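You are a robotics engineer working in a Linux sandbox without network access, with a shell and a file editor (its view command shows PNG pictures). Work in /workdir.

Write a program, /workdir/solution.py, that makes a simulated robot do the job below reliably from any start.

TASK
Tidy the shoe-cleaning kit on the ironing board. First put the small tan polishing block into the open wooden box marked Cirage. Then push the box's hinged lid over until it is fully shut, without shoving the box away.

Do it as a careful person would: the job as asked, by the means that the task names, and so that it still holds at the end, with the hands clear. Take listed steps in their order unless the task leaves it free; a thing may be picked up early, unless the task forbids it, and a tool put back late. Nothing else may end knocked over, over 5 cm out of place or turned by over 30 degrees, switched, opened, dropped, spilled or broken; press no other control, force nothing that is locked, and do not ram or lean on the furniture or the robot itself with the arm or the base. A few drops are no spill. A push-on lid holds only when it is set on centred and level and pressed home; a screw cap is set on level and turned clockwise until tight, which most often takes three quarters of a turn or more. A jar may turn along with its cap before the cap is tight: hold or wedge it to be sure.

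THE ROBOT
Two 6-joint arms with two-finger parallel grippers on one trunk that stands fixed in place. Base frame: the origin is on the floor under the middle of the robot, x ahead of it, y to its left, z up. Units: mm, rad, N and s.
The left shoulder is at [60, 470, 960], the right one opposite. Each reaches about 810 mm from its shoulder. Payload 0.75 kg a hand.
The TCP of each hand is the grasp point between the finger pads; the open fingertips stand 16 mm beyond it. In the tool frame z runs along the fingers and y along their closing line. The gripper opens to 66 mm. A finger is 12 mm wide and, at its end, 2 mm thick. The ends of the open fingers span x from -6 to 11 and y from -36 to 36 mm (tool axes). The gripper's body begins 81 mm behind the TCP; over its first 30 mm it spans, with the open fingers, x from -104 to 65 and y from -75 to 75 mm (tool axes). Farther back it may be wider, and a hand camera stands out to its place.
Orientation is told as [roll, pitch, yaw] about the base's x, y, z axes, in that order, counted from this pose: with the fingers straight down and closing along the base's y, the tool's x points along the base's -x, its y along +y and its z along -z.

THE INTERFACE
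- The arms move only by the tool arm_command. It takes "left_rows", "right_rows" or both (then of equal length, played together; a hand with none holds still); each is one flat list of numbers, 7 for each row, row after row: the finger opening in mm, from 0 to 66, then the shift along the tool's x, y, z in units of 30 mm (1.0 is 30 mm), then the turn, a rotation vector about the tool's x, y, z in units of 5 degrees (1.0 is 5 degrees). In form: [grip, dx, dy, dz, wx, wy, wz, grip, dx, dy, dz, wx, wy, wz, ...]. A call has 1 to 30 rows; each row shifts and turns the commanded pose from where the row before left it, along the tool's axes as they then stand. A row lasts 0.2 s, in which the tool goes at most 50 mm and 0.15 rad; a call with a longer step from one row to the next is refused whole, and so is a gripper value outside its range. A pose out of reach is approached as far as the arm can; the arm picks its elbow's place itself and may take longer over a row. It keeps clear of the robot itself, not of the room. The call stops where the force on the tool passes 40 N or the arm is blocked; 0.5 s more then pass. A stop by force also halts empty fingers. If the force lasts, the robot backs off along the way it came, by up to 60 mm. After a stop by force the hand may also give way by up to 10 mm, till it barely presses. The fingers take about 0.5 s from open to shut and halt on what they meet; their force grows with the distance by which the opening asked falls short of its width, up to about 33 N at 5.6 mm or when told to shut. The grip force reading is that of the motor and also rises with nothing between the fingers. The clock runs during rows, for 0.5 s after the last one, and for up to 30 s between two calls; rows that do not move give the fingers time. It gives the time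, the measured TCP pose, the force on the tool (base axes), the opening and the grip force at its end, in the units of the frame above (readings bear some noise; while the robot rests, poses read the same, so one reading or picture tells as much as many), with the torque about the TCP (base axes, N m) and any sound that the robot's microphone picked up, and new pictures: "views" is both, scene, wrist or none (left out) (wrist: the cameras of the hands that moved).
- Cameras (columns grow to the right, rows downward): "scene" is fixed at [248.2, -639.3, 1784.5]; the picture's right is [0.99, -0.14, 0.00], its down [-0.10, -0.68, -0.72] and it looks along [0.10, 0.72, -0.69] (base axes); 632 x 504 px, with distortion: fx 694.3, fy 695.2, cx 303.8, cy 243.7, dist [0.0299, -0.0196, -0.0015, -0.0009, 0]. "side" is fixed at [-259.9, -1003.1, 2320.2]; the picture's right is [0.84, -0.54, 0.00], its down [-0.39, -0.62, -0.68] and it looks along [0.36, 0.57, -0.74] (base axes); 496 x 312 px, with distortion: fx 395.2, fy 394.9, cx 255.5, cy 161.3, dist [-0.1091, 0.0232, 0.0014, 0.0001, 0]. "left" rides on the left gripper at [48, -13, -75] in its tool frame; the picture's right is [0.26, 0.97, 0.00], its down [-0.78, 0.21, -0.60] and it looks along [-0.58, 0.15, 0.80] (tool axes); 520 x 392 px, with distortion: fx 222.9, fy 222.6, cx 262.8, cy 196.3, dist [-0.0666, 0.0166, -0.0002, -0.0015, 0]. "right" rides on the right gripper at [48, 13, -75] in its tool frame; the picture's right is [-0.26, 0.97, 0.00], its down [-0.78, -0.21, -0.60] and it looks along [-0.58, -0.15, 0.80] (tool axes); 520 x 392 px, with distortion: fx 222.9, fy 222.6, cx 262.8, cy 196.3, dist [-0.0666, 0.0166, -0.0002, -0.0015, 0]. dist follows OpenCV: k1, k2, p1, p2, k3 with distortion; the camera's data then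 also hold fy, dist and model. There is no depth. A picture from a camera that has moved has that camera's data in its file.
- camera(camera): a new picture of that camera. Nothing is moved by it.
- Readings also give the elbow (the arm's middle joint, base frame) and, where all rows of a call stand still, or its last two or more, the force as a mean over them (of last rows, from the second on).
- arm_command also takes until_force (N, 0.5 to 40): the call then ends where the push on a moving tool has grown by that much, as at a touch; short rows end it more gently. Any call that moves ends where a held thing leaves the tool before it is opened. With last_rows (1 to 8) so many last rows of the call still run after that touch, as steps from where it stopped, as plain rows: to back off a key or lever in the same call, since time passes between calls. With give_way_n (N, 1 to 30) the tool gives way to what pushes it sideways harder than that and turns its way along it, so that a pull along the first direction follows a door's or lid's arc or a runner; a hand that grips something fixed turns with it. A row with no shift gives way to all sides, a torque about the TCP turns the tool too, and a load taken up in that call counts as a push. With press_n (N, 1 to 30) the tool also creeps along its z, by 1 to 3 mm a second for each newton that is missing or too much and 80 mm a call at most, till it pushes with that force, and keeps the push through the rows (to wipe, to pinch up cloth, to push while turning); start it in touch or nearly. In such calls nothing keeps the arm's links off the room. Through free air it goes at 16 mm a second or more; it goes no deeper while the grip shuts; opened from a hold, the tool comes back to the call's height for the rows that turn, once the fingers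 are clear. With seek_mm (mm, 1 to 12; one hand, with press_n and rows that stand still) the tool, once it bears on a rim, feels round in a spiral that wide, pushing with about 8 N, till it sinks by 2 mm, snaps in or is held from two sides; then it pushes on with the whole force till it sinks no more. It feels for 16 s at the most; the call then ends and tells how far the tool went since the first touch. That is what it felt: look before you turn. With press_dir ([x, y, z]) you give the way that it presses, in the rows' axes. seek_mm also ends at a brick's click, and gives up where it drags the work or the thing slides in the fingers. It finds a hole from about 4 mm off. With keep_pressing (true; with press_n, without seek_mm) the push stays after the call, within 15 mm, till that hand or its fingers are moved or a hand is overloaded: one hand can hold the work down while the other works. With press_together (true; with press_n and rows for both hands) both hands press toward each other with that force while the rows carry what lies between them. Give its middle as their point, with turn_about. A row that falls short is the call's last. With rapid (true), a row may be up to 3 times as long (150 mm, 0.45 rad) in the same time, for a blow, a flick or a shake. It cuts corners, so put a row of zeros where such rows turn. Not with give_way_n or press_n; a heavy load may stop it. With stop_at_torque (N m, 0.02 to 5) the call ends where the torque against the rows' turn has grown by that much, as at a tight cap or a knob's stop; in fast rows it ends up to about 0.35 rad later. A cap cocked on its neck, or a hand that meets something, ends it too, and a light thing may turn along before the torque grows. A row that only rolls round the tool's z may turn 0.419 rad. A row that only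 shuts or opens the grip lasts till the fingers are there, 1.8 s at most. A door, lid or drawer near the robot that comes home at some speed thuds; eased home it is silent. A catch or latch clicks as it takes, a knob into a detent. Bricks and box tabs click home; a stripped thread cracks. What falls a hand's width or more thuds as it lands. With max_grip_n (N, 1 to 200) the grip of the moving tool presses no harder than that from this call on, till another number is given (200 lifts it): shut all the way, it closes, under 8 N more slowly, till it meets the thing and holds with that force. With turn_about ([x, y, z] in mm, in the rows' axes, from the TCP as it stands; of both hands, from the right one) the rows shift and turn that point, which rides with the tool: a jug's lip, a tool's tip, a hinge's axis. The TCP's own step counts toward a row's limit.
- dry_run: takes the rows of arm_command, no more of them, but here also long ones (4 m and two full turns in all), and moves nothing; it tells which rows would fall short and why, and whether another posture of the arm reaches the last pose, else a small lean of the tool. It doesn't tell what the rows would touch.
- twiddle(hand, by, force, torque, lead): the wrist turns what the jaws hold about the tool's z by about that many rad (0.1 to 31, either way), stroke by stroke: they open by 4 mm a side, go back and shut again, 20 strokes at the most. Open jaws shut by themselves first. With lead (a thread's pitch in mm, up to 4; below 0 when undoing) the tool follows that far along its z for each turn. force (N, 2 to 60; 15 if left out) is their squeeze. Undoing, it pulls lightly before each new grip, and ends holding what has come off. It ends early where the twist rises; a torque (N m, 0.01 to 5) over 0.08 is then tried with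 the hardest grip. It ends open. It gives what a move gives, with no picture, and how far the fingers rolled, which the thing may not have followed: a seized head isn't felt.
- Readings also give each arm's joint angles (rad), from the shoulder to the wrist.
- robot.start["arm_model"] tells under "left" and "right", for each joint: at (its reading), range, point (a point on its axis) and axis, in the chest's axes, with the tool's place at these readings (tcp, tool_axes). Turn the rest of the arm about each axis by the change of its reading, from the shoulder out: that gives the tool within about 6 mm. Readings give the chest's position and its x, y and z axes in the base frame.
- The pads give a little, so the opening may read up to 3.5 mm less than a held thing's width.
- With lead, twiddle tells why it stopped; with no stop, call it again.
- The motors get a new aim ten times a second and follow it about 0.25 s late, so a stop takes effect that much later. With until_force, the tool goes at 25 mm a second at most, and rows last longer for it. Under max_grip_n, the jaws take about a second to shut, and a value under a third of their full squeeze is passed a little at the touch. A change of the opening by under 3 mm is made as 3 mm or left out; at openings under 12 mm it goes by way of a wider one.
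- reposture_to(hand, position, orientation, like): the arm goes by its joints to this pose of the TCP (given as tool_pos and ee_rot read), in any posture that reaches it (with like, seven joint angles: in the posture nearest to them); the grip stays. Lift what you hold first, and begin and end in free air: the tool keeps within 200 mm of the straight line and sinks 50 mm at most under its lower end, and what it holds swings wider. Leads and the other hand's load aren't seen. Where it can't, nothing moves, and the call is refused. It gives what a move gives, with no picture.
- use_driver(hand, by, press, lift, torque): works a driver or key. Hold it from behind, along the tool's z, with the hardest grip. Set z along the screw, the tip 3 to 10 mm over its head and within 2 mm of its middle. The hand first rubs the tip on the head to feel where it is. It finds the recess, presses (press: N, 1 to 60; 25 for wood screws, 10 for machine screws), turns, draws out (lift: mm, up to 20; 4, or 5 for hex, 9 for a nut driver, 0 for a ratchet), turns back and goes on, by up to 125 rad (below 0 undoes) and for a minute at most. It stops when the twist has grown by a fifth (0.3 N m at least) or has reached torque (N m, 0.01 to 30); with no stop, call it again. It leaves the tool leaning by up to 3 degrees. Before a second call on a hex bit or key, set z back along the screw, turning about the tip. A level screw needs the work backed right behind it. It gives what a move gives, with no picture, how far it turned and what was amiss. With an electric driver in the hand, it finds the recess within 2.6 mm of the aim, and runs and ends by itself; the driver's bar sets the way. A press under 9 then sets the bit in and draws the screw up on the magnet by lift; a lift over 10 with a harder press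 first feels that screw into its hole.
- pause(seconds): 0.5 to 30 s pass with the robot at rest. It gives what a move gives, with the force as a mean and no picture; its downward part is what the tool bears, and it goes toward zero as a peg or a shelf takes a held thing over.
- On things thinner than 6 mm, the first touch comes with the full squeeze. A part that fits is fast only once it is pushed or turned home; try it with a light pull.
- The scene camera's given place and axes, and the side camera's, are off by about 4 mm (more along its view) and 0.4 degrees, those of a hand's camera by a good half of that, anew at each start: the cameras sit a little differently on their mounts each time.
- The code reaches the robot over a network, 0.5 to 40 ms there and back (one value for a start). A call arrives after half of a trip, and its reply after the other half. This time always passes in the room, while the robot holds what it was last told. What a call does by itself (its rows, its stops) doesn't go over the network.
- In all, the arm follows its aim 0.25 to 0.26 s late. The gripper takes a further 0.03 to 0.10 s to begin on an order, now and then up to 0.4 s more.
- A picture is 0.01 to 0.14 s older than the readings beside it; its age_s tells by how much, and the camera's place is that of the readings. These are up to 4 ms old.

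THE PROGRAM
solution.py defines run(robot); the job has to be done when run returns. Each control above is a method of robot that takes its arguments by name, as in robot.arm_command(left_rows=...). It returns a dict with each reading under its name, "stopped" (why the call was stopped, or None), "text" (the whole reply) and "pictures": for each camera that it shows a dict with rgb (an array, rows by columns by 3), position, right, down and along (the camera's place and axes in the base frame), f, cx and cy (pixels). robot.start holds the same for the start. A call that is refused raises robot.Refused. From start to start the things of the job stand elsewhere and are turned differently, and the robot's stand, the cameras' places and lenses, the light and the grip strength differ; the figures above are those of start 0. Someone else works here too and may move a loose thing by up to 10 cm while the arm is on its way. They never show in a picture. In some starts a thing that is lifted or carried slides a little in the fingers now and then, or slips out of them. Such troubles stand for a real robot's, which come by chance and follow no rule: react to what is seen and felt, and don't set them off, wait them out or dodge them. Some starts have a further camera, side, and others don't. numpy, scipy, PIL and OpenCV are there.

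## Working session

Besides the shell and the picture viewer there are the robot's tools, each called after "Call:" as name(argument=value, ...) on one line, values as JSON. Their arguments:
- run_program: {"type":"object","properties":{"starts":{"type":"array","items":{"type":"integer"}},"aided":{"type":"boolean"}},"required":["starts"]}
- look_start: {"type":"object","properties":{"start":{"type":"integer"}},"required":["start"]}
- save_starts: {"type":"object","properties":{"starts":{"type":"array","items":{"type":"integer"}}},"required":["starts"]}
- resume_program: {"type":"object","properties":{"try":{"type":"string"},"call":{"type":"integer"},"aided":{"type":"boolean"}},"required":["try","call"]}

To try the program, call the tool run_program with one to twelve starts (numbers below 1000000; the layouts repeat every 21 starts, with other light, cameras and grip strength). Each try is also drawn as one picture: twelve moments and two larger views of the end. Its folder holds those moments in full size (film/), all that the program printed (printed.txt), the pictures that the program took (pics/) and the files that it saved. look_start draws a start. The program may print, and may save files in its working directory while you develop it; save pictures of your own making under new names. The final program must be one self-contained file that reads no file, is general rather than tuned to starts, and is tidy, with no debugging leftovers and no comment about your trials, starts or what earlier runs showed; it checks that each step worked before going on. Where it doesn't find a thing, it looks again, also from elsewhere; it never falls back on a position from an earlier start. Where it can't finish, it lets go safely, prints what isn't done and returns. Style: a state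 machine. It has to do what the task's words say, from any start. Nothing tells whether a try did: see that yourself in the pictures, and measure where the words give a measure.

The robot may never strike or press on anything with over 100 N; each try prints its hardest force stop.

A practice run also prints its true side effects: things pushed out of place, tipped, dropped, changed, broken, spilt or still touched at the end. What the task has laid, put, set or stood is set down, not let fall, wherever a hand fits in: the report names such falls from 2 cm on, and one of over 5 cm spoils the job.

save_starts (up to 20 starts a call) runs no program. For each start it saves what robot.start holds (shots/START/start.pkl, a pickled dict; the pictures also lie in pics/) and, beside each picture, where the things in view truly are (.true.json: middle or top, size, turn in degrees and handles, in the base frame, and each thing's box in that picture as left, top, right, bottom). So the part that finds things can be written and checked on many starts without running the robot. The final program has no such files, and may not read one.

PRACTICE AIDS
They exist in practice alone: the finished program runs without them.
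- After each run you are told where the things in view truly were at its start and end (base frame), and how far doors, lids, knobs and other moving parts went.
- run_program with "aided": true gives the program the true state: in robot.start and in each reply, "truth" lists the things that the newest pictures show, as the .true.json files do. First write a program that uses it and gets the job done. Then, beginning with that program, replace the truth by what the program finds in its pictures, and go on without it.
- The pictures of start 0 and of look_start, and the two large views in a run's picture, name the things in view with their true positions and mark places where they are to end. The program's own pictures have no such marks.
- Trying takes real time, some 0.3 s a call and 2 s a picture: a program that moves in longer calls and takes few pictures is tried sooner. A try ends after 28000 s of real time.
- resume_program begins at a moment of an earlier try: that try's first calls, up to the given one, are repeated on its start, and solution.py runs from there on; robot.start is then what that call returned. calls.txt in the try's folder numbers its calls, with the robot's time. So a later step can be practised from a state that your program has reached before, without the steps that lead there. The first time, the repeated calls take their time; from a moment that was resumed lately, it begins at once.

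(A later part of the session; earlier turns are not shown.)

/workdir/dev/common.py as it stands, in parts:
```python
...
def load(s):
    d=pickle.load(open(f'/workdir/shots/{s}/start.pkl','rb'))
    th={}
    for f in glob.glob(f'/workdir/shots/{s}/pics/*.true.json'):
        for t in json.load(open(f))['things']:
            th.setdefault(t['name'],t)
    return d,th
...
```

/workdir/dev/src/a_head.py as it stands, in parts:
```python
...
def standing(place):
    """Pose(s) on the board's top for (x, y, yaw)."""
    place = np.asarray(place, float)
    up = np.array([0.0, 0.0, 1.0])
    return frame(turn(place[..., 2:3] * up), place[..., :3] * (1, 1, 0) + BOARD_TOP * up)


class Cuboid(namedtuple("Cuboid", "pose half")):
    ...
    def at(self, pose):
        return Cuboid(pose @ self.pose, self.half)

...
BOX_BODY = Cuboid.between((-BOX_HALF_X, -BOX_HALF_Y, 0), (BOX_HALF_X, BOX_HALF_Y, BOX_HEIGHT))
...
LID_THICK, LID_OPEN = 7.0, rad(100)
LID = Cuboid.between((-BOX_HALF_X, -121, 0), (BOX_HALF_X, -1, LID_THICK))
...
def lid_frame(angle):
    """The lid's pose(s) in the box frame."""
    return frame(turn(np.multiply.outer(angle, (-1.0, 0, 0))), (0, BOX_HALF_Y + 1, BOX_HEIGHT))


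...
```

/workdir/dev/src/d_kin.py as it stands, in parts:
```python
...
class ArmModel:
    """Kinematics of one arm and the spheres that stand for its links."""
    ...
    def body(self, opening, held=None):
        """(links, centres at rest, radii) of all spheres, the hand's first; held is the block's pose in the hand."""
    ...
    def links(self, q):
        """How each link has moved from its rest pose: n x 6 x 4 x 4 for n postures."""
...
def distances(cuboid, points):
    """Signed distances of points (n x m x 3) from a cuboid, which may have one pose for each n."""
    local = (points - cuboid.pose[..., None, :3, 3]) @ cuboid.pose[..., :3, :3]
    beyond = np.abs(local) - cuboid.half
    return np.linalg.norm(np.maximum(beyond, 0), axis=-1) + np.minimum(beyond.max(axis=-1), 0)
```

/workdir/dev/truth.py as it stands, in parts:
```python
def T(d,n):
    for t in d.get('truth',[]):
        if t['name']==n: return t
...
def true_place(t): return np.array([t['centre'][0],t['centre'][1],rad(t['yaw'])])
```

```bash
cd /workdir; ls; ls dev dev/src runs; cat dev/src/a_head.py
```

```text
dev
pics
runs
shots
solution.py
start0
dev:
base.py
col.py
col2.py
common.py
e1.py
e2.py
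e3.py
fk.py
m0.png
m1.png
m_act.png
m_side.png
o.png
ortho.py
ov.py
ov2.py
ov3.py
src
t_kin.py
truth.py

dev/src:
a_head.py
d_kin.py

runs:
003_start23
004_start16
005_start0
005_start10
005_start14
005_start19
005_start3
005_start9
"""Put the polishing block into the Cirage box, then push the box's lid shut.

Known shapes (box, block, board, wall cabinet) are fitted to the pictures, the arm's paths are
optimised against them, and the hand camera tells where the hand truly is. Units: mm, rad.
"""
import itertools
from collections import namedtuple

import cv2
import numpy as np
from scipy.optimize import minimize
from scipy.spatial.transform import Rotation
from scipy.special import expit

rad = np.radians

# ---------------------------------------------------------------------------- geometry


def turn(vector):
    return Rotation.from_rotvec(vector).as_matrix()


def turn_vector(matrix):
    return Rotation.from_matrix(matrix).as_rotvec()


def unit(vector):
    vector = np.asarray(vector, float)
    return vector / np.maximum(np.linalg.norm(vector, axis=-1, keepdims=True), 1e-9)


def frame(rotation=np.eye(3), origin=(0, 0, 0)):
    """Rigid transform(s) as 4 x 4 matrices."""
    rotation, origin = np.asarray(rotation, float), np.asarray(origin, float)
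    out = np.zeros(np.broadcast_shapes(rotation.shape[:-2], origin.shape[:-1]) + (4, 4))
    out[..., :3, :3], out[..., :3, 3], out[..., 3, 3] = rotation, origin, 1
    return out


def shifted(x=0.0, y=0.0, z=0.0):
    return frame(origin=(x, y, z))


def inverse(pose):
    back = np.swapaxes(pose[..., :3, :3], -1, -2)
    return frame(back, -(back @ pose[..., :3, 3:])[..., 0])


def apply(pose, points):
    """Points (n x 3) under one pose, or under each of many poses."""
    return np.asarray(points, float) @ np.swapaxes(pose[..., :3, :3], -1, -2) + pose[..., None, :3, 3]


def nudged(pose, six):
    """The pose turned about its own origin by six[3:] and shifted by six[:3], in base axes."""
    return frame(turn(six[3:]) @ pose[:3, :3], pose[:3, 3] + six[:3])


def difference(pose, other):
    """The six numbers that nudge other onto pose."""
    return np.r_[pose[:3, 3] - other[:3, 3], turn_vector(pose[:3, :3] @ other[:3, :3].T)]


def grid(*axes):
    return np.array(list(itertools.product(*axes)), float)


def standing(place):
    """Pose(s) on the board's top for (x, y, yaw)."""
    place = np.asarray(place, float)
    up = np.array([0.0, 0.0, 1.0])
    return frame(turn(place[..., 2:3] * up), place[..., :3] * (1, 1, 0) + BOARD_TOP * up)


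class Cuboid(namedtuple("Cuboid", "pose half")):
    @classmethod
    def between(cls, low, high):
        low, high = np.array(low, float), np.array(high, float)
        return cls(frame(origin=(low + high) / 2), (high - low) / 2)

    def at(self, pose):
        return Cuboid(pose @ self.pose, self.half)

    def corners(self):
        return apply(self.pose, grid(*[(-h, h) for h in self.half]))

    def edges(self):
        corners = self.corners()
        return [(corners[i], corners[i + bit]) for i in range(8) for bit in (1, 2, 4) if not i & bit]


# ---------------------------------------------------------------------------- the things' shapes

BOARD_TOP = 879.0

# Box frame: origin under its middle, x along the hinge, y toward the hinge.
BOX_HALF_X, BOX_HALF_Y, BOX_HEIGHT, BOX_WALL = 90.0, 60.0, 100.0, 7.0
BOX_BODY = Cuboid.between((-BOX_HALF_X, -BOX_HALF_Y, 0), (BOX_HALF_X, BOX_HALF_Y, BOX_HEIGHT))
BOX_INSIDE = Cuboid.between((BOX_WALL - BOX_HALF_X, BOX_WALL - BOX_HALF_Y, BOX_WALL),
                            (BOX_HALF_X - BOX_WALL, BOX_HALF_Y - BOX_WALL, BOX_HEIGHT))
BOX_WALLS = [Cuboid(shifted(side * (BOX_HALF_X - BOX_WALL / 2), 0, BOX_HEIGHT / 2),
                    np.array([BOX_WALL / 2, BOX_HALF_Y, BOX_HEIGHT / 2])) for side in (-1, 1)]
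BOX_WALLS += [Cuboid(shifted(0, side * (BOX_HALF_Y - BOX_WALL / 2), BOX_HEIGHT / 2),
                     np.array([BOX_HALF_X, BOX_WALL / 2, BOX_HEIGHT / 2])) for side in (-1, 1)]
BOX_FLOOR = Cuboid.between((-BOX_HALF_X, -BOX_HALF_Y, -20), (BOX_HALF_X, BOX_HALF_Y, BOX_WALL))

# Lid frame: origin on the hinge; the shut lid lies along -y with its outer face up.
LID_THICK, LID_OPEN = 7.0, rad(100)
LID = Cuboid.between((-BOX_HALF_X, -121, 0), (BOX_HALF_X, -1, LID_THICK))
LID_TAB = Cuboid.between((-18, -134, 2), (18, -121, LID_THICK))


def lid_frame(angle):
    """The lid's pose(s) in the box frame."""
    return frame(turn(np.multiply.outer(angle, (-1.0, 0, 0))), (0, BOX_HALF_Y + 1, BOX_HEIGHT))


# Block frame: origin at its middle, x along its length, the felt toward -z.
BLOCK_HALF = np.array([40.0, 25.0, 16.0])

# Room frame: origin on the board's top at the middle of its square end, x toward the wall.
BOARD = Cuboid.between((-190, -1100, -30), (190, 0, 0))
IRON_REST = Cuboid.between((-155, 0, -45), (155, 132, -8))
CABINET_FRONT, CABINET_LOW, CABINET_END = 83.0, 358.0, 152.0
FURNITURE = [
    Cuboid.between((CABINET_FRONT - 2, -1400, CABINET_LOW), (400, CABINET_END, 900)),
    Cuboid.between((CABINET_FRONT - 40, -1400, 412), (400, 76, 900)),   # the drawers' knobs
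    Cuboid.between((40, CABINET_END, 560), (400, 700, 1200)),           # the cupboard beside it
    Cuboid.between((290, -1400, -900), (600, 700, 1200)),               # the wall
    Cuboid.between((240, 320, 275), (400, 410, 365)),                   # the light switch
]
```

```bash
cd /workdir; cat dev/src/d_kin.py; cat dev/common.py dev/truth.py dev/base.py dev/e3.py
```

```text
# ---------------------------------------------------------------------------- the arm's model

FINGER_TIP = 16.0       # how far the fingertips stand beyond the TCP
GRIP_OPEN = 66.0


def hand_spheres(opening, camera_y):
    """Spheres (x, y, z, radius) that fill the gripper, in the tool frame; the two tips come first."""
    finger = [(1, 1, 13, 3)] + [(x * side + 1, y, z, r) for side in (-1, 1) for x, y, z, r in (
        (3.5, 1, 13.5, 2.5), (5, 3, 5, 4), (7, 6, -5, 5), (9, 9, -17, 7), (12, 13, -31, 10),
        (14, 15, -46, 11), (9, 16, -62, 11))]
    spheres = [(x, side * (y + opening / 2), z, r) for x, y, z, r in finger for side in (-1, 1)]
    spheres += [(x, y, -82, 11) for x in (-8, 8) for y in np.linspace(-65, 65, 9)]
    spheres += [(x, y, -92, 11) for x in (-26, 21) for y in (-30, -10, 10, 30)]
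    spheres += [(-18, 0, -110, 23), (2, 0, -112, 21), (-52, 0, -121, 15)]
    spheres += [(x, y, z, 17) for x, z in ((-99, -111), (-78, -120)) for y in (-9, 9)]
    spheres += [(54, camera_y, -80, 12), (38, camera_y, -82, 6)]
    return np.array(spheres, float)


class ArmModel:
    """Kinematics of one arm and the spheres that stand for its links."""

    def __init__(self, start, side):
        model = start["arm_model"][side]
        self.side = side
        self.joints = [i for i, axis in enumerate(model["axis"]) if np.any(axis)]
        chest = frame(np.array(start["chest axes"]).T, start["chest position"])
        self.rest = np.array(model["at"])[self.joints]
        self.limits = np.array(model["range"])[self.joints] + (0.13, -0.13)
        self.points = apply(chest, np.array(model["point"])[self.joints])
        self.axes = unit(np.array(model["axis"])[self.joints] @ chest[:3, :3].T)
        self.rest_tool = chest @ frame(Rotation.from_matrix(np.array(model["tool_axes"]).T).as_matrix(), model["tcp"])
        self.crosses = np.array([np.cross(np.eye(3), axis) for axis in self.axes])
        self.shoulder, elbow, wrist = self.points[[1, 2, 4]]
        self.upper, self.fore = np.linalg.norm(elbow - self.shoulder), np.linalg.norm(wrist - elbow)
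        self.hand_length = np.linalg.norm(self.rest_tool[:3, 3] - wrist)
        self.camera = apply(inverse(self.rest_tool), [start["pictures"][side]["position"]])[0]
        self.link_spheres = self._link_spheres()

    def _link_spheres(self):
        """(link, centre at rest, radius) for the upper arm, the forearm and the wrist."""
        shoulder, elbow, wrist = self.points[[1, 2, 4]]
        back, along = unit(elbow - wrist), self.rest_tool[:3, 2]
        outward = unit(-back + along * (back @ along))
        spheres = [(1, shoulder + part * (elbow - shoulder), 45) for part in (0.3, 0.55, 0.8)]
        for side in (-1, 1):
            spheres += [(2, wrist + reach * back + side * wide * self.axes[2], radius) for reach, wide, radius in (
                (110, 8, 20), (140, 8, 17), (170, 8, 17), (200, 8, 17), (230, 16, 22), (265, 32, 26), (300, 32, 30))]
            spheres += [(3, wrist + reach * back + side * 19 * self.axes[4], 23) for reach in (3, 28, 53, 78)]
            spheres += [(4, wrist + reach * along + side * 20 * self.axes[4], 18) for reach in (28, 54)]
        spheres += [(4, wrist + 50 * along + 18 * outward, 24)]
        return spheres

    def body(self, opening, held=None):
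        """(links, centres at rest, radii) of all spheres, the hand's first; held is the block's pose in the hand."""
        hand = hand_spheres(opening, self.camera[1])
        if held is not None:
            hand = np.vstack([hand, np.c_[apply(held, BLOCK_SPHERES[:, :3]), BLOCK_SPHERES[:, 3]]])
        links, centres, radii = zip(*self.link_spheres)
        return (np.r_[np.full(len(hand), 5), links], np.vstack([apply(self.rest_tool, hand[:, :3]), centres]),
                np.r_[hand[:, 3], radii])

    def links(self, q):
        """How each link has moved from its rest pose: n x 6 x 4 x 4 for n postures."""
        change = (np.atleast_2d(q) - self.rest)[..., None, None]
        turns = np.eye(3) + np.sin(change) * self.crosses + (1 - np.cos(change)) * (self.crosses @ self.crosses)
        moves = frame(turns, self.points - (turns @ self.points[..., None])[..., 0])
        for joint in range(1, 6):
            moves[:, joint] = moves[:, joint - 1] @ moves[:, joint]
        return moves

    def tool(self, q):
        poses = self.links(q)[:, 5] @ self.rest_tool
        return poses if np.ndim(q) == 2 else poses[0]

    def hinges(self, links):
        """Each joint's axis and a point on it."""
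        turns = links[..., :3, :3]
        return (turns @ self.axes[..., None])[..., 0], (turns @ self.points[..., None])[..., 0] + links[..., :3, 3]

    def solve(self, poses):
        """Postures (elbow up, wrist bent as at rest) for tool poses, and which of them are in reach."""
        def angle_about(axis, start, end):
            dot = lambda a, b: np.sum(a * b, axis=-1)
            return np.arctan2(dot(axis, np.cross(start, end)), dot(start, end) - dot(axis, start) * dot(axis, end))

        def align(joint, at_rest, wanted):
            moved = self.links(q)[:, joint, :3, :3]
            q[:, joint] += angle_about(moved @ self.axes[joint], moved @ at_rest, wanted)

        q = np.tile(self.rest, (len(poses), 1))
        wrist = poses[:, :3, 3] - self.hand_length * poses[:, :3, 2] - self.shoulder
        span = np.linalg.norm(wrist, axis=1, keepdims=True)
        cosine = (span ** 2 + self.upper ** 2 - self.fore ** 2) / (2 * span * self.upper)
        line = wrist / span
        elbow = self.upper * (np.clip(cosine, -1, 1) * line
                              + np.sqrt(np.clip(1 - cosine ** 2, 0, 1)) * unit((0, 0, 1) - line * line[:, 2:]))
        align(0, self.points[4] - self.shoulder, wrist)
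        align(1, self.points[2] - self.shoulder, elbow)
        align(2, self.points[4] - self.points[2], wrist - elbow)
        align(3, self.rest_tool[:3, 2], poses[:, :3, 2])
        align(4, self.rest_tool[:3, 2], poses[:, :3, 2])
        align(5, self.rest_tool[:3, 0], poses[:, :3, 0])
        q[:, [3, 5]] = (q[:, [3, 5]] + np.pi) % (2 * np.pi) - np.pi
        low, high = self.bounds()
        return q, (cosine[:, 0] < 1) & np.all((q > low) & (q < high), axis=1)

    def bounds(self):
        """Joint ranges that keep the elbow and the wrist bent, away from their singular postures."""
        low, high = self.limits.T.copy()
        low[2] = max(low[2], 0.55)
        low[4] = 0.3
        low[3], high[3] = -2.2, 2.2
        return low, high


BLOCK_SPHERES = np.array([(x, y, z, 7) for x in np.linspace(-33, 33, 5) for y in (-18, 0, 18) for z in (-9, 9)
                          if abs(x) > 30 or y], float)


def distances(cuboid, points):
    """Signed distances of points (n x m x 3) from a cuboid, which may have one pose for each n."""
    local = (points - cuboid.pose[..., None, :3, 3]) @ cuboid.pose[..., :3, :3]
    beyond = np.abs(local) - cuboid.half
    return np.linalg.norm(np.maximum(beyond, 0), axis=-1) + np.minimum(beyond.max(axis=-1), 0)
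import pickle, json, glob, os, numpy as np
def load(s):
    d=pickle.load(open(f'/workdir/shots/{s}/start.pkl','rb'))
    th={}
    for f in glob.glob(f'/workdir/shots/{s}/pics/*.true.json'):
        for t in json.load(open(f))['things']:
            th.setdefault(t['name'],t)
    return d,th
import cv2
def Rz(a):
    c,s=np.cos(a),np.sin(a); return np.array([[c,-s,0],[s,c,0],[0,0,1.]])
def proj(p,P):
    R=np.array([p['right'],p['down'],p['along']]); Q=(np.asarray(P,float)-p['position'])@R.T
    x,y=Q[...,0]/Q[...,2],Q[...,1]/Q[...,2]
    k1,k2,p1,p2,k3=p['dist']; r2=x*x+y*y; g=1+k1*r2+k2*r2*r2+k3*r2**3
    xd=x*g+2*p1*x*y+p2*(r2+2*x*x); yd=y*g+p1*(r2+2*y*y)+2*p2*x*y
    return np.stack([p['f']*xd+p['cx'],p['fy']*yd+p['cy']],-1)
def ray(p,uv):
    K=np.array([[p['f'],0,p['cx']],[0,p['fy'],p['cy']],[0,0,1]])
    n=cv2.undistortPoints(np.array(uv,float).reshape(-1,1,2),K,np.array(p['dist'],float)).reshape(-1,2)
    R=np.array([p['right'],p['down'],p['along']])
    d=np.c_[n,np.ones(len(n))]@R
    return d/np.linalg.norm(d,axis=1)[:,None]
def cuboid(lo,hi):
    V=np.array([[x,y,z] for x in (lo[0],hi[0]) for y in (lo[1],hi[1]) for z in (lo[2],hi[2])],float)
    E=[(i,j) for i in range(8) for j in range(i+1,8) if bin(i^j).count('1')==1]
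    return V,E
def draw(im,p,V,E,col,S=1,off=(0,0)):
    for i,j in E:
        P=V[i]+np.linspace(0,1,12)[:,None]*(V[j]-V[i])
        if ((P-p['position'])@p['along']).min()<20: continue
        uv=(proj(p,P)-off+0.5)*S-0.5
        cv2.polylines(im,[np.round(uv*16).astype(np.int32)],False,col,1,cv2.LINE_AA,4)
def room(th):
    ys={'corks drawer':150,'string drawer':-30,'pegs drawer':-210,'lids drawer':-390,'radish drawer':-570,'nuts drawer':150,'soap drawer':-30,'moulds drawer':-210,'bay drawer':-390}
    for n,y in ys.items():
        if n in th:
            a=-np.array(th[n]['axis']); yaw=np.round(np.arctan2(a[1],a[0])/(np.pi/4))*np.pi/4
            R=Rz(yaw); h=np.array(th[n]['handles'][0]); t=h-R@[498,y,0]; t[2]=0
            return R,t,yaw
def T(d,n):
    for t in d.get('truth',[]):
        if t['name']==n: return t
def true_room(things):
    ys={'corks drawer':150,'string drawer':-30,'pegs drawer':-210,'lids drawer':-390,'radish drawer':-570,'nuts drawer':150,'soap drawer':-30,'moulds drawer':-210,'bay drawer':-390}
    for t in things:
        if t['name'] in ys:
            a=-np.array(t['axis']); yaw=np.round(np.arctan2(a[1],a[0])/(np.pi/4))*np.pi/4
            o=np.array(t['handles'][0])-turn([0,0,yaw])@[498-447,ys[t['name']]-96,0]
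            return np.array([o[0],o[1],yaw])
def true_place(t): return np.array([t['centre'][0],t['centre'][1],rad(t['yaw'])])
import numpy as np, pickle, time
from scipy.spatial.transform import Rotation as Rot
DOWN=np.diag([-1.,1,-1])
def rv(v): return Rot.from_rotvec(v).as_matrix()
def lg(R): return Rot.from_matrix(R).as_rotvec()
def unit(v): v=np.asarray(v,float); return v/np.linalg.norm(v)
def frame(z,y):
    z=unit(z); y=unit(np.asarray(y,float)-z*np.dot(y,z)); return np.c_[np.cross(y,z),y,z]
LOG=[]
class Arm:
    def __init__(s,robot,side):
        s.r=robot; s.side=side; s.take(robot.start); s.cp,s.cR=s.p.copy(),s.R.copy(); s.grip=66
    def take(s,d):
        s.d=d; s.p=np.array(d[s.side+'_tool_pos']); s.R=Rot.from_euler('xyz',d[s.side+'_ee_rot']).as_matrix()@DOWN
    def rows(s,p,R,step=40,turn=0.12):
        n=max(1,int(np.ceil(max(np.linalg.norm(p-s.cp)/step,np.linalg.norm(lg(s.cR.T@R))/turn))))
        w=lg(s.cR.T@R)/n; dp=(p-s.cp)/n; out=[]
        for i in range(n):
            out.append([s.grip,*(s.cR.T@dp/30),*(np.degrees(w)/5)]); s.cp=s.cp+dp; s.cR=s.cR@rv(w)
        return out
    def send(s,rows,tag='',**kw):
        for i in range(0,len(rows),30):
            d=s.r.arm_command(**{s.side+'_rows':[float(x) for r in rows[i:i+30] for x in r]},**(kw if i+30>=len(rows) else {}))
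            s.take(d)
            if d['stopped']: break
        print(tag,'t',d['t'],'cmd',s.cp.round(1),'err',(s.p-s.cp).round(1),'rot',np.degrees(lg(s.R@s.cR.T)).round(1),'F',d[s.side+'_force'],'w',d[s.side+'_grip_width'],d[s.side+'_grip_force'],'q',d[s.side+'_joint angles'],d['stopped'])
        LOG.append((tag,s.cp.copy(),s.cR.copy(),d))
        return d
    def go(s,p,R=None,tag='',step=40,turn=0.12,still=0,**kw):
        rows=s.rows(np.asarray(p,float),s.cR if R is None else R,step,turn)+[[s.grip,0,0,0,0,0,0]]*still
        return s.send(rows,tag,**kw)
def save(): pickle.dump(LOG,open('log.pkl','wb'))
def run(robot):
    st=robot.start
    room=standing(true_room(st['truth'])); box=standing(true_place(T(st,'shoe polish box'))); blk=standing(true_place(T(st,'felt polishing block')))@shifted(z=16)
    obs=[c.at(room) for c in FURNITURE+[BOARD,IRON_REST]]+[BOX_BODY.at(box),LID.at(box@lid_frame(LID_OPEN)),Cuboid(blk,BLOCK_HALF)]
    side=min(('left','right'),key=lambda s:abs(st[s+'_tool_pos'][1]-box[1,3]))
    m=ArmModel(st,side); a=Arm(robot,side)
    links,cen,r=m.body(66)
    def clear(q):
        L=m.links(q)[:,links]; P=(L[...,:3,:3]@cen[...,None])[...,0]+L[...,:3,3]
        return np.min([(distances(o,P)-r).min(1) for o in obs],0)
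    rng=np.random.default_rng(1); N=20000
    pos=apply(box,rng.uniform([-230,-230,70],[230,230,290],(N,3)))
    R=turn(rng.normal(0,0.35,(N,3))*[1,1,0])@turn(rng.uniform(-np.pi,np.pi,(N,1))*[0,0,1])@DOWN
    poses=frame(R,pos); q,ok=m.solve(poses)
    loc=apply(inverse(poses),[box[:3,3]+[0,0,70]])[:,0]-m.camera
    v=unit(loc); ok&=(v@unit([-0.35,0,0.94])>0.93)&(q[:,4]<1.95)&(np.abs(q[:,3])<1.2)&(np.abs(q[:,5])<2.7)&(pos[:,0]>220)
    q=q[ok]; q=q[clear(q)>35]; print(len(q))
    cur=np.array(st[side+'_joint angles'])[m.joints]; n=0
    for g in q:
        path=cur+np.linspace(0,1,25)[:,None]*(g-cur); c=clear(path)
        if c.min()<min(28,c[0]-1) or np.abs(g-cur).max()>2.5: continue
        k=int(np.abs(g-cur).max()/0.1)+2
        rows=[]
        for P in m.tool(cur+np.linspace(0,1,k)[1:,None]*(g-cur)): rows+=a.rows(P[:3,3],P[:3,:3])
        a.send(rows+[[66,0,0,0,0,0,0]],tag=f'v{n}',views='wrist'); cur=g; n+=1
        if n>=24: break
    save()
```

```bash
cd /workdir/dev; cat > chk.py <<'E'
import pickle,numpy as np
from truth import T
for s in (0,3,9,10,14,19):
    L=pickle.load(open(f'/workdir/runs/005_start{s}/log.pkl','rb'))
    print('start',s); last=None
    for tag,cp,cR,d in L:
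        b=T(d,'shoe polish box'); k=T(d,'felt polishing block')
        cur=(b and (b['centre'][:2],b['yaw']),k and (k['centre'][:2],k['yaw']))
        if last is None or (cur[0] and cur[0]!=last[0]) or (cur[1] and cur[1]!=last[1]): print('  ',tag,d['t'],cur,d['stopped'],d.get('heard'))
        last=(cur[0] or (last and last[0]),cur[1] or (last and last[1]))
print([t for t in L[3][3]['truth'] if 'box' in t['name'] or 'block' in t['name'] or 'lid' in t['name']])
E
python chk.py; ls ../runs/005_start14 ../runs/005_start14/film; cat ../runs/005_start14/calls.txt | head -40
```

```text
start 0
   v0 4.9 (([501.0, -27.0], 41.0), ([331.0, -55.0], -67.0)) None None
start 3
   v0 3.5 (([466.0, -170.0], -33.0), ([252.0, -135.0], 130.0)) None None
start 9
   v0 5.3 (([426.0, 240.0], 136.0), ([315.0, 159.0], -150.0)) None None
start 10
   v0 5.9 (([537.0, 187.0], -69.0), ([437.0, -8.0], 136.0)) None None
start 14
   v0 4.4 (([492.0, -12.0], -88.0), ([347.0, -27.0], 34.0)) None None
   v1 9.1 (([567.0, -48.0], -80.0), ([347.0, -27.0], 33.0)) None None
start 19
   v0 2.6 (([474.0, -92.0], -28.0), ([288.0, -88.0], 92.0)) None None
   v10 38.9 (([465.0, -153.0], -26.0), ([288.0, -88.0], 92.0)) None None
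   v11 42.2 (([464.0, -155.0], -26.0), ([288.0, -88.0], 92.0)) None None
   v19 83.7 (([461.0, -128.0], -33.0), ([288.0, -88.0], 92.0)) None None
[{'name': 'felt polishing block', 'centre': [288.0, -88.0, 895.0], 'size': [80.0, 50.0, 32.0], 'yaw': 92.0, 'tilt': 0, 'foot_top_z': [879.0, 911.0]}, {'name': 'shoe polish box', 'centre': [474.0, -92.0, 929.0], 'size': [180.0, 120.0, 100.0], 'yaw': -28.0, 'tilt': 0, 'foot_top_z': [879.0, 979.0]}, {'name': 'shoe polish box lid', 'centre': [510.0, -25.0, 1039.0], 'handles': [[516.0, -13.0, 1104.0]], 'moves': 'turns', 'axis': [-0.88, 0.47, 0.0], 'pivot': [503.0, -38.0, 979.0], 'now': 100.3, 'shut_open': [0.0, 105.0]}, {'name': 'lids drawer', 'centre': [538.0, -490.0, 1316.0], 'handles': [[448.0, -490.0, 1322.0]], 'moves': 'slides', 'axis': [-1.0, 0.0, 0.0], 'now': 0.0, 'shut_open': [0.0, 133.0]}]
../runs/005_start14:
calls.txt
film
film.png
log.pkl
pics
printed.txt
solution.py

../runs/005_start14/film:
00_0s.png
01_9s.png
02_16s.png
03_32s.png
04_39s.png
05_45s.png
06_50s.png
07_60s.png
08_70s.png
09_83s.png
10_92s.png
11_96s.png
1 4.4 s arm_command
2 9.1 s arm_command
3 11.5 s arm_command
4 15.8 s arm_command
5 18.7 s arm_command
6 23.2 s arm_command
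7 26.0 s arm_command
8 32.5 s arm_command
9 35.0 s arm_command
10 36.4 s arm_command
11 39.4 s arm_command
12 42.7 s arm_command
13 44.6 s arm_command
14 49.8 s arm_command
15 53.7 s arm_command
16 60.4 s arm_command
17 61.5 s arm_command
18 64.3 s arm_command
19 70.0 s arm_command
20 72.0 s arm_command
21 75.9 s arm_command
22 80.8 s arm_command
23 83.3 s arm_command
24 86.5 s arm_command
25 91.6 s arm_command
26 96.3 s arm_command
```

```bash
cd /workdir/dev; cat src/a_head.py src/d_kin.py truth.py > /tmp/lib.py; cat > chk2.py <<'E'
import pickle,sys
exec(open('/tmp/lib.py').read())
from common import load
np.set_printoptions(precision=2,suppress=True,linewidth=200)
for s,idx in ((19,(9,10,11,18,19)),(14,(0,1,2))):
    st,th=load(s)
    L=pickle.load(open(f'/workdir/runs/005_start{s}/log.pkl','rb'))
    side=[k for k in L[0][3]['pictures']][0]
    m=ArmModel(st,side); links,cen,r=m.body(66)
    for i in idx:
        if i==0: continue
        d0,d1=L[i-1][3],L[i][3]
        q0=np.array(d0[side+'_joint angles'])[m.joints]; q1=np.array(d1[side+'_joint angles'])[m.joints]
        box=standing(true_place(T(d0,'shoe polish box')))
        obs=[BOX_BODY.at(box),LID.at(box@lid_frame(LID_OPEN))]
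        q=q0+np.linspace(0,1,30)[:,None]*(q1-q0)
        Lk=m.links(q)[:,links]; P=(Lk[...,:3,:3]@cen[...,None])[...,0]+Lk[...,:3,3]
        print(s,side,i,q0,q1,[ (round((distances(o,P)-r).min(),1)) for o in obs], d1['t']-d0['t'], np.array(d1[side+'_tool_pos'])-L[i][1], d1['text'][-200:] if 0 else '')
E
python chk2.py; cat ../runs/005_start19/printed.txt | cut -c1-250 | sed -n '9,22p'
```

```text
19 right 9 [ 1.13  0.05  1.46 -0.48  1.49 -0.63] [ 1.02  0.03  1.53 -0.07  1.07  1.7 ] [np.float64(97.3), np.float64(116.8)] 5.4999999999999964 [ 0.76  3.07 -9.71] 
19 right 10 [ 1.02  0.03  1.53 -0.07  1.07  1.7 ] [ 1.16  0.45  1.13 -0.44  1.56  1.08] [np.float64(42.5), np.float64(73.3)] 3.6000000000000014 [-0.34 -1.68  1.06] 
19 right 11 [ 1.16  0.45  1.13 -0.44  1.56  1.08] [ 1.29 -0.07  2.09 -0.85  0.76  2.31] [np.float64(55.4), np.float64(55.7)] 3.3000000000000043 [ 1.88  1.75 -7.03] 
19 right 18 [ 1.36  0.12  1.73 -0.81  1.59  0.36] [-0.15  0.56  1.29  0.92  1.47 -1.96] [np.float64(4.5), np.float64(37.1)] 5.5 [-1.98  0.85  0.05] 
19 right 19 [-0.15  0.56  1.29  0.92  1.47 -1.96] [ 1.06  0.21  1.44 -0.59  1.34  0.36] [np.float64(-11.3), np.float64(13.2)] 5.6000000000000085 [  1.11   2.18 -10.03] 
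14 right 1 [ 0.53  0.16  1.63  0.7   1.02 -0.07] [ 1.29  0.12  1.64 -0.71  1.23  1.86] [np.float64(49.1), np.float64(103.0)] 4.699999999999999 [  2.11   0.78 -18.57] 
14 right 2 [ 1.29  0.12  1.64 -0.71  1.23  1.86] [ 1.4   0.3   1.6  -1.12  1.25  2.61] [np.float64(180.0), np.float64(294.4)] 2.4000000000000004 [ 2.64 -1.99 -4.17] 
v7 t 27.5 cmd [ 413.9 -150.4 1058.9] err [-1.4 -2.7  1.2] rot [ 0.3  0.1 -0. ] F [-8.5, -10.0, -5.8] w 66.1 0.0 q [0.754, -0.03, 0.0, 1.759, -0.077, 0.723, -0.925] None
v8 t 29.8 cmd [ 314.8 -143.7 1096.3] err [-1.1 -3.1  1.6] rot [ 0.4 -0.1  0.3] F [-5.6, -13.1, -8.5] w 66.1 0.1 q [1.131, 0.052, 0.0, 1.464, -0.482, 1.491, -0.628] None
v9 t 35.3 cmd [ 312.5  -82.5 1099.3] err [ 0.8  3.1 -9.7] rot [-1.4  0.6  0.5] F [8.1, 13.9, 5.2] w 66.1 0.1 q [1.023, 0.026, 0.0, 1.529, -0.072, 1.073, 1.698] None
v10 t 38.9 cmd [ 333.   -59.6 1019.2] err [-0.3 -1.7  1.1] rot [ 0.4  0.1 -0.4] F [-8.3, -18.7, -7.3] w 66.1 0.0 q [1.157, 0.45, 0.0, 1.131, -0.44, 1.562, 1.08] None
v11 t 42.2 cmd [ 267.1 -117.3  994.6] err [ 1.9  1.7 -7. ] rot [-1.2  0.  -0.3] F [4.4, 13.8, -0.2] w 66.1 0.1 q [1.293, -0.07, 0.0, 2.093, -0.85, 0.764, 2.311] None
v12 t 46.3 cmd [ 359.6 -221.9 1071.7] err [ -0.6   1.4 -10.4] rot [-0.6  1.1 -0. ] F [2.1, 4.6, -5.1] w 66.1 0.0 q [0.867, -0.152, 0.0, 1.822, -0.382, 1.112, 0.67] None
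v13 t 54.0 cmd [ 404.4 -127.7 1103.8] err [-2.9 -0.8  1.6] rot [ 0.2 -0.2  0.3] F [-7.9, -4.2, -1.9] w 66.1 0.0 q [0.579, 0.052, 0.0, 1.543, 0.613, 1.04, 2.208] None
v14 t 57.3 cmd [ 383.3 -244.6 1096. ] err [ 2.9 -0.1 -7.9] rot [ 0.2  1.1 -0.2] F [10.4, 5.3, 1.5] w 66.1 0.0 q [0.291, -0.103, 0.0, 1.763, 0.702, 1.251, 0.977] None
v15 t 61.0 cmd [ 283.5  -86.5 1155.1] err [-2.7 -3.1 -0.3] rot [ 0.4 -0.2  0. ] F [-1.4, -8.0, -3.5] w 66.1 0.1 q [1.326, 0.234, 0.0, 1.086, -0.674, 1.747, 1.396] None
v16 t 64.5 cmd [ 407.4 -133.  1094.6] err [  2.    3.6 -10.7] rot [-1.4  0.9  0.4] F [12.6, 14.8, 6.2] w 66.1 0.1 q [0.782, 0.14, 0.0, 1.382, -0.021, 1.166, 1.995] None
v17 t 72.6 cmd [ 271.6 -170.5 1045.6] err [ 0.2  3.8 -6.4] rot [-0.6  0.3 -0.2] F [3.1, 13.4, -0.5] w 66.1 0.1 q [1.365, 0.115, 0.0, 1.731, -0.813, 1.595, 0.361] None
v18 t 78.1 cmd [ 564.3 -386.3  979.8] err [-2.   0.8  0. ] rot [0.7 0.6 0.4] F [-17.0, 3.0, -0.1] w 66.1 0.0 q [-0.148, 0.559, 0.0, 1.286, 0.918, 1.473, -1.955] None
v19 t 83.7 cmd [ 375.7 -130.9 1065.7] err [  1.1   2.2 -10. ] rot [-1.  1. -0.] F [10.1, 16.0, 4.9] w 66.1 0.1 q [1.058, 0.206, 0.0, 1.438, -0.592, 1.339, 0.36] None
v20 t 85.8 cmd [ 321.2 -130.9 1104.3] err [ -2.9   2.  -13.4] rot [-1.8  0.7  0.4] F [0.3, 2.3, -7.4] w 66.1 0.1 q [0.983, 0.091, 0.0, 1.377, -0.129, 1.459, 0.539] None
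```

View /workdir/runs/005_start19/film.png

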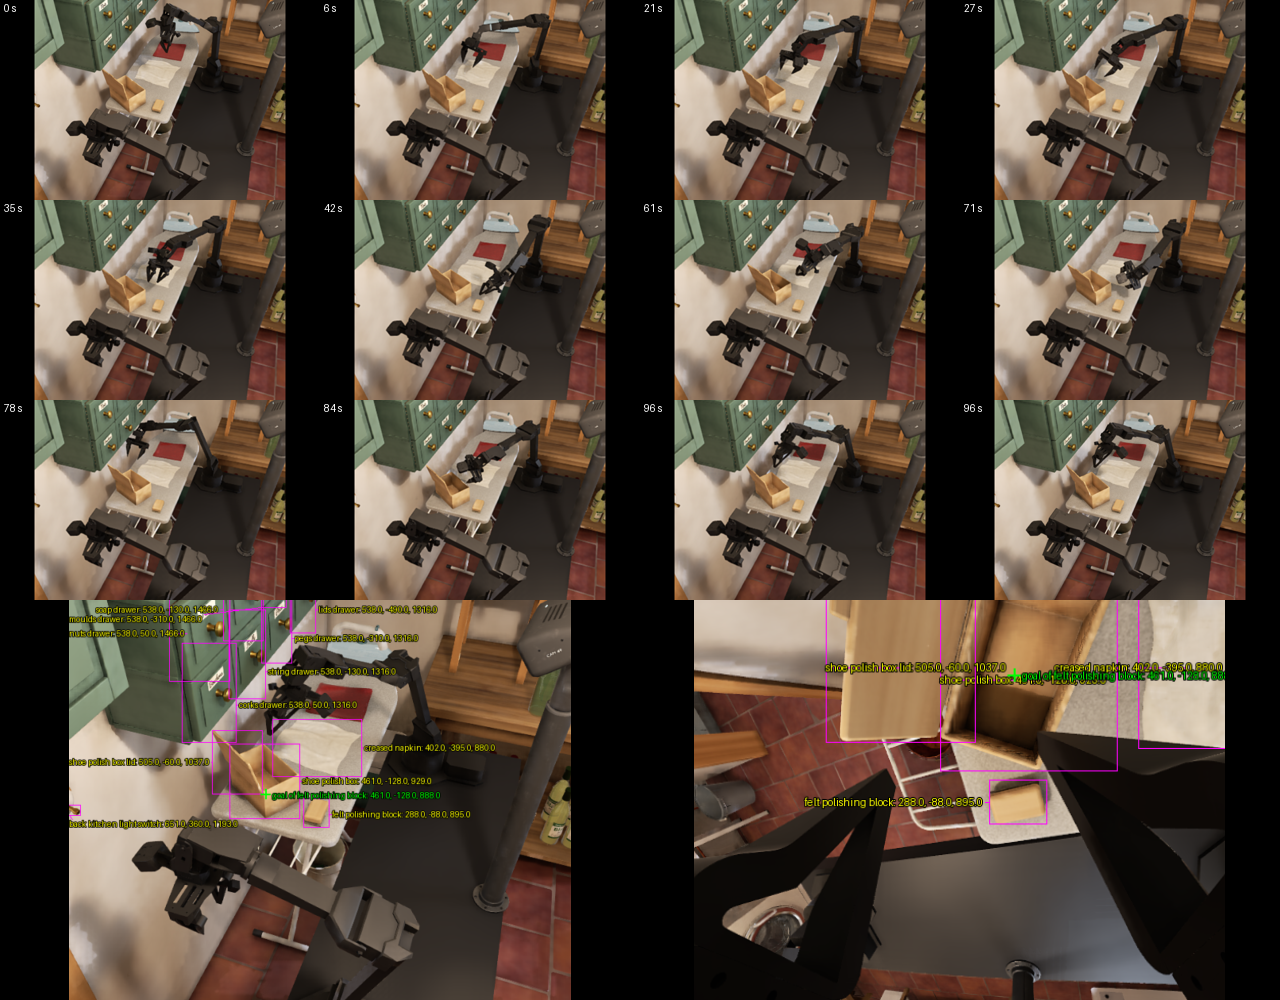

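```bash
cd /workdir/dev; cat col2.py; cat > mont.py <<'E'
import pickle,numpy as np,cv2,sys
def montage(ims,cols,name='o.png'):
    h=max(i.shape[0] for i in ims); w=max(i.shape[1] for i in ims)
    rows=(len(ims)+cols-1)//cols; M=np.zeros((rows*h,cols*w,3),np.uint8)
    for k,i in enumerate(ims): M[k//cols*h:k//cols*h+i.shape[0],k%cols*w:k%cols*w+i.shape[1]]=i
    cv2.imwrite('/workdir/dev/'+name,M[...,::-1])
if __name__=='__main__':
    ims=[]
    for s in (0,3,9,10,14,19):
        L=pickle.load(open(f'/workdir/runs/005_start{s}/log.pkl','rb'))
        for i in (3,12): ims.append(list(L[i][3]['pictures'].values())[0]['rgb'])
    montage(ims,3)
E
python mont.py
```

```text
from common import *
import sys
from scipy.special import expit as sg
def feats(rgb):
    l=np.log(cv2.GaussianBlur(rgb.astype(np.float32),(0,0),0.8)+6)
    L,a,b=l.mean(2),l[...,0]-l[...,1],l[...,1]-l[...,2]
    return L,a,b
def white(L,a,b):
    m=(L>np.percentile(L,60))&(L<5.5)
    H,ea,eb=np.histogram2d(a[m],b[m],bins=80,range=[[-.4,.4],[-.4,.4]])
    H=cv2.GaussianBlur(H,(0,0),1.5); i,j=np.unravel_index(H.argmax(),H.shape)
    a0,b0=ea[i]+.005,eb[j]+.005
    k=m&(np.hypot(a-a0,b-b0)<0.03)
    return np.median(L[k]),a0,b0
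ims=[]
for s,c in eval(sys.argv[1]):
    d,th=load(s); p=d['pictures'][c]
    L,a,b=feats(p['rgb']); w=white(L,a,b); print(s,c,np.round(w,2))
    L,a,b=L-w[0],a-w[1],b-w[2]
    tan=sg((b-0.125)/0.02)*sg((b-0.8*a-0.03)/0.025)*sg((a+0.06)/0.03)
    im=np.hstack([p['rgb'][:,:,::-1],np.dstack([tan*255,tan*255,np.clip(tan*255+80*sg((-a-0.09)/0.02),0,255)]).astype(np.uint8)])
    ims.append(cv2.resize(im,(1000,400),interpolation=cv2.INTER_AREA))
cv2.imwrite('o.png',np.vstack([np.hstack(ims[i:i+2]) for i in range(0,len(ims),2)]))
```

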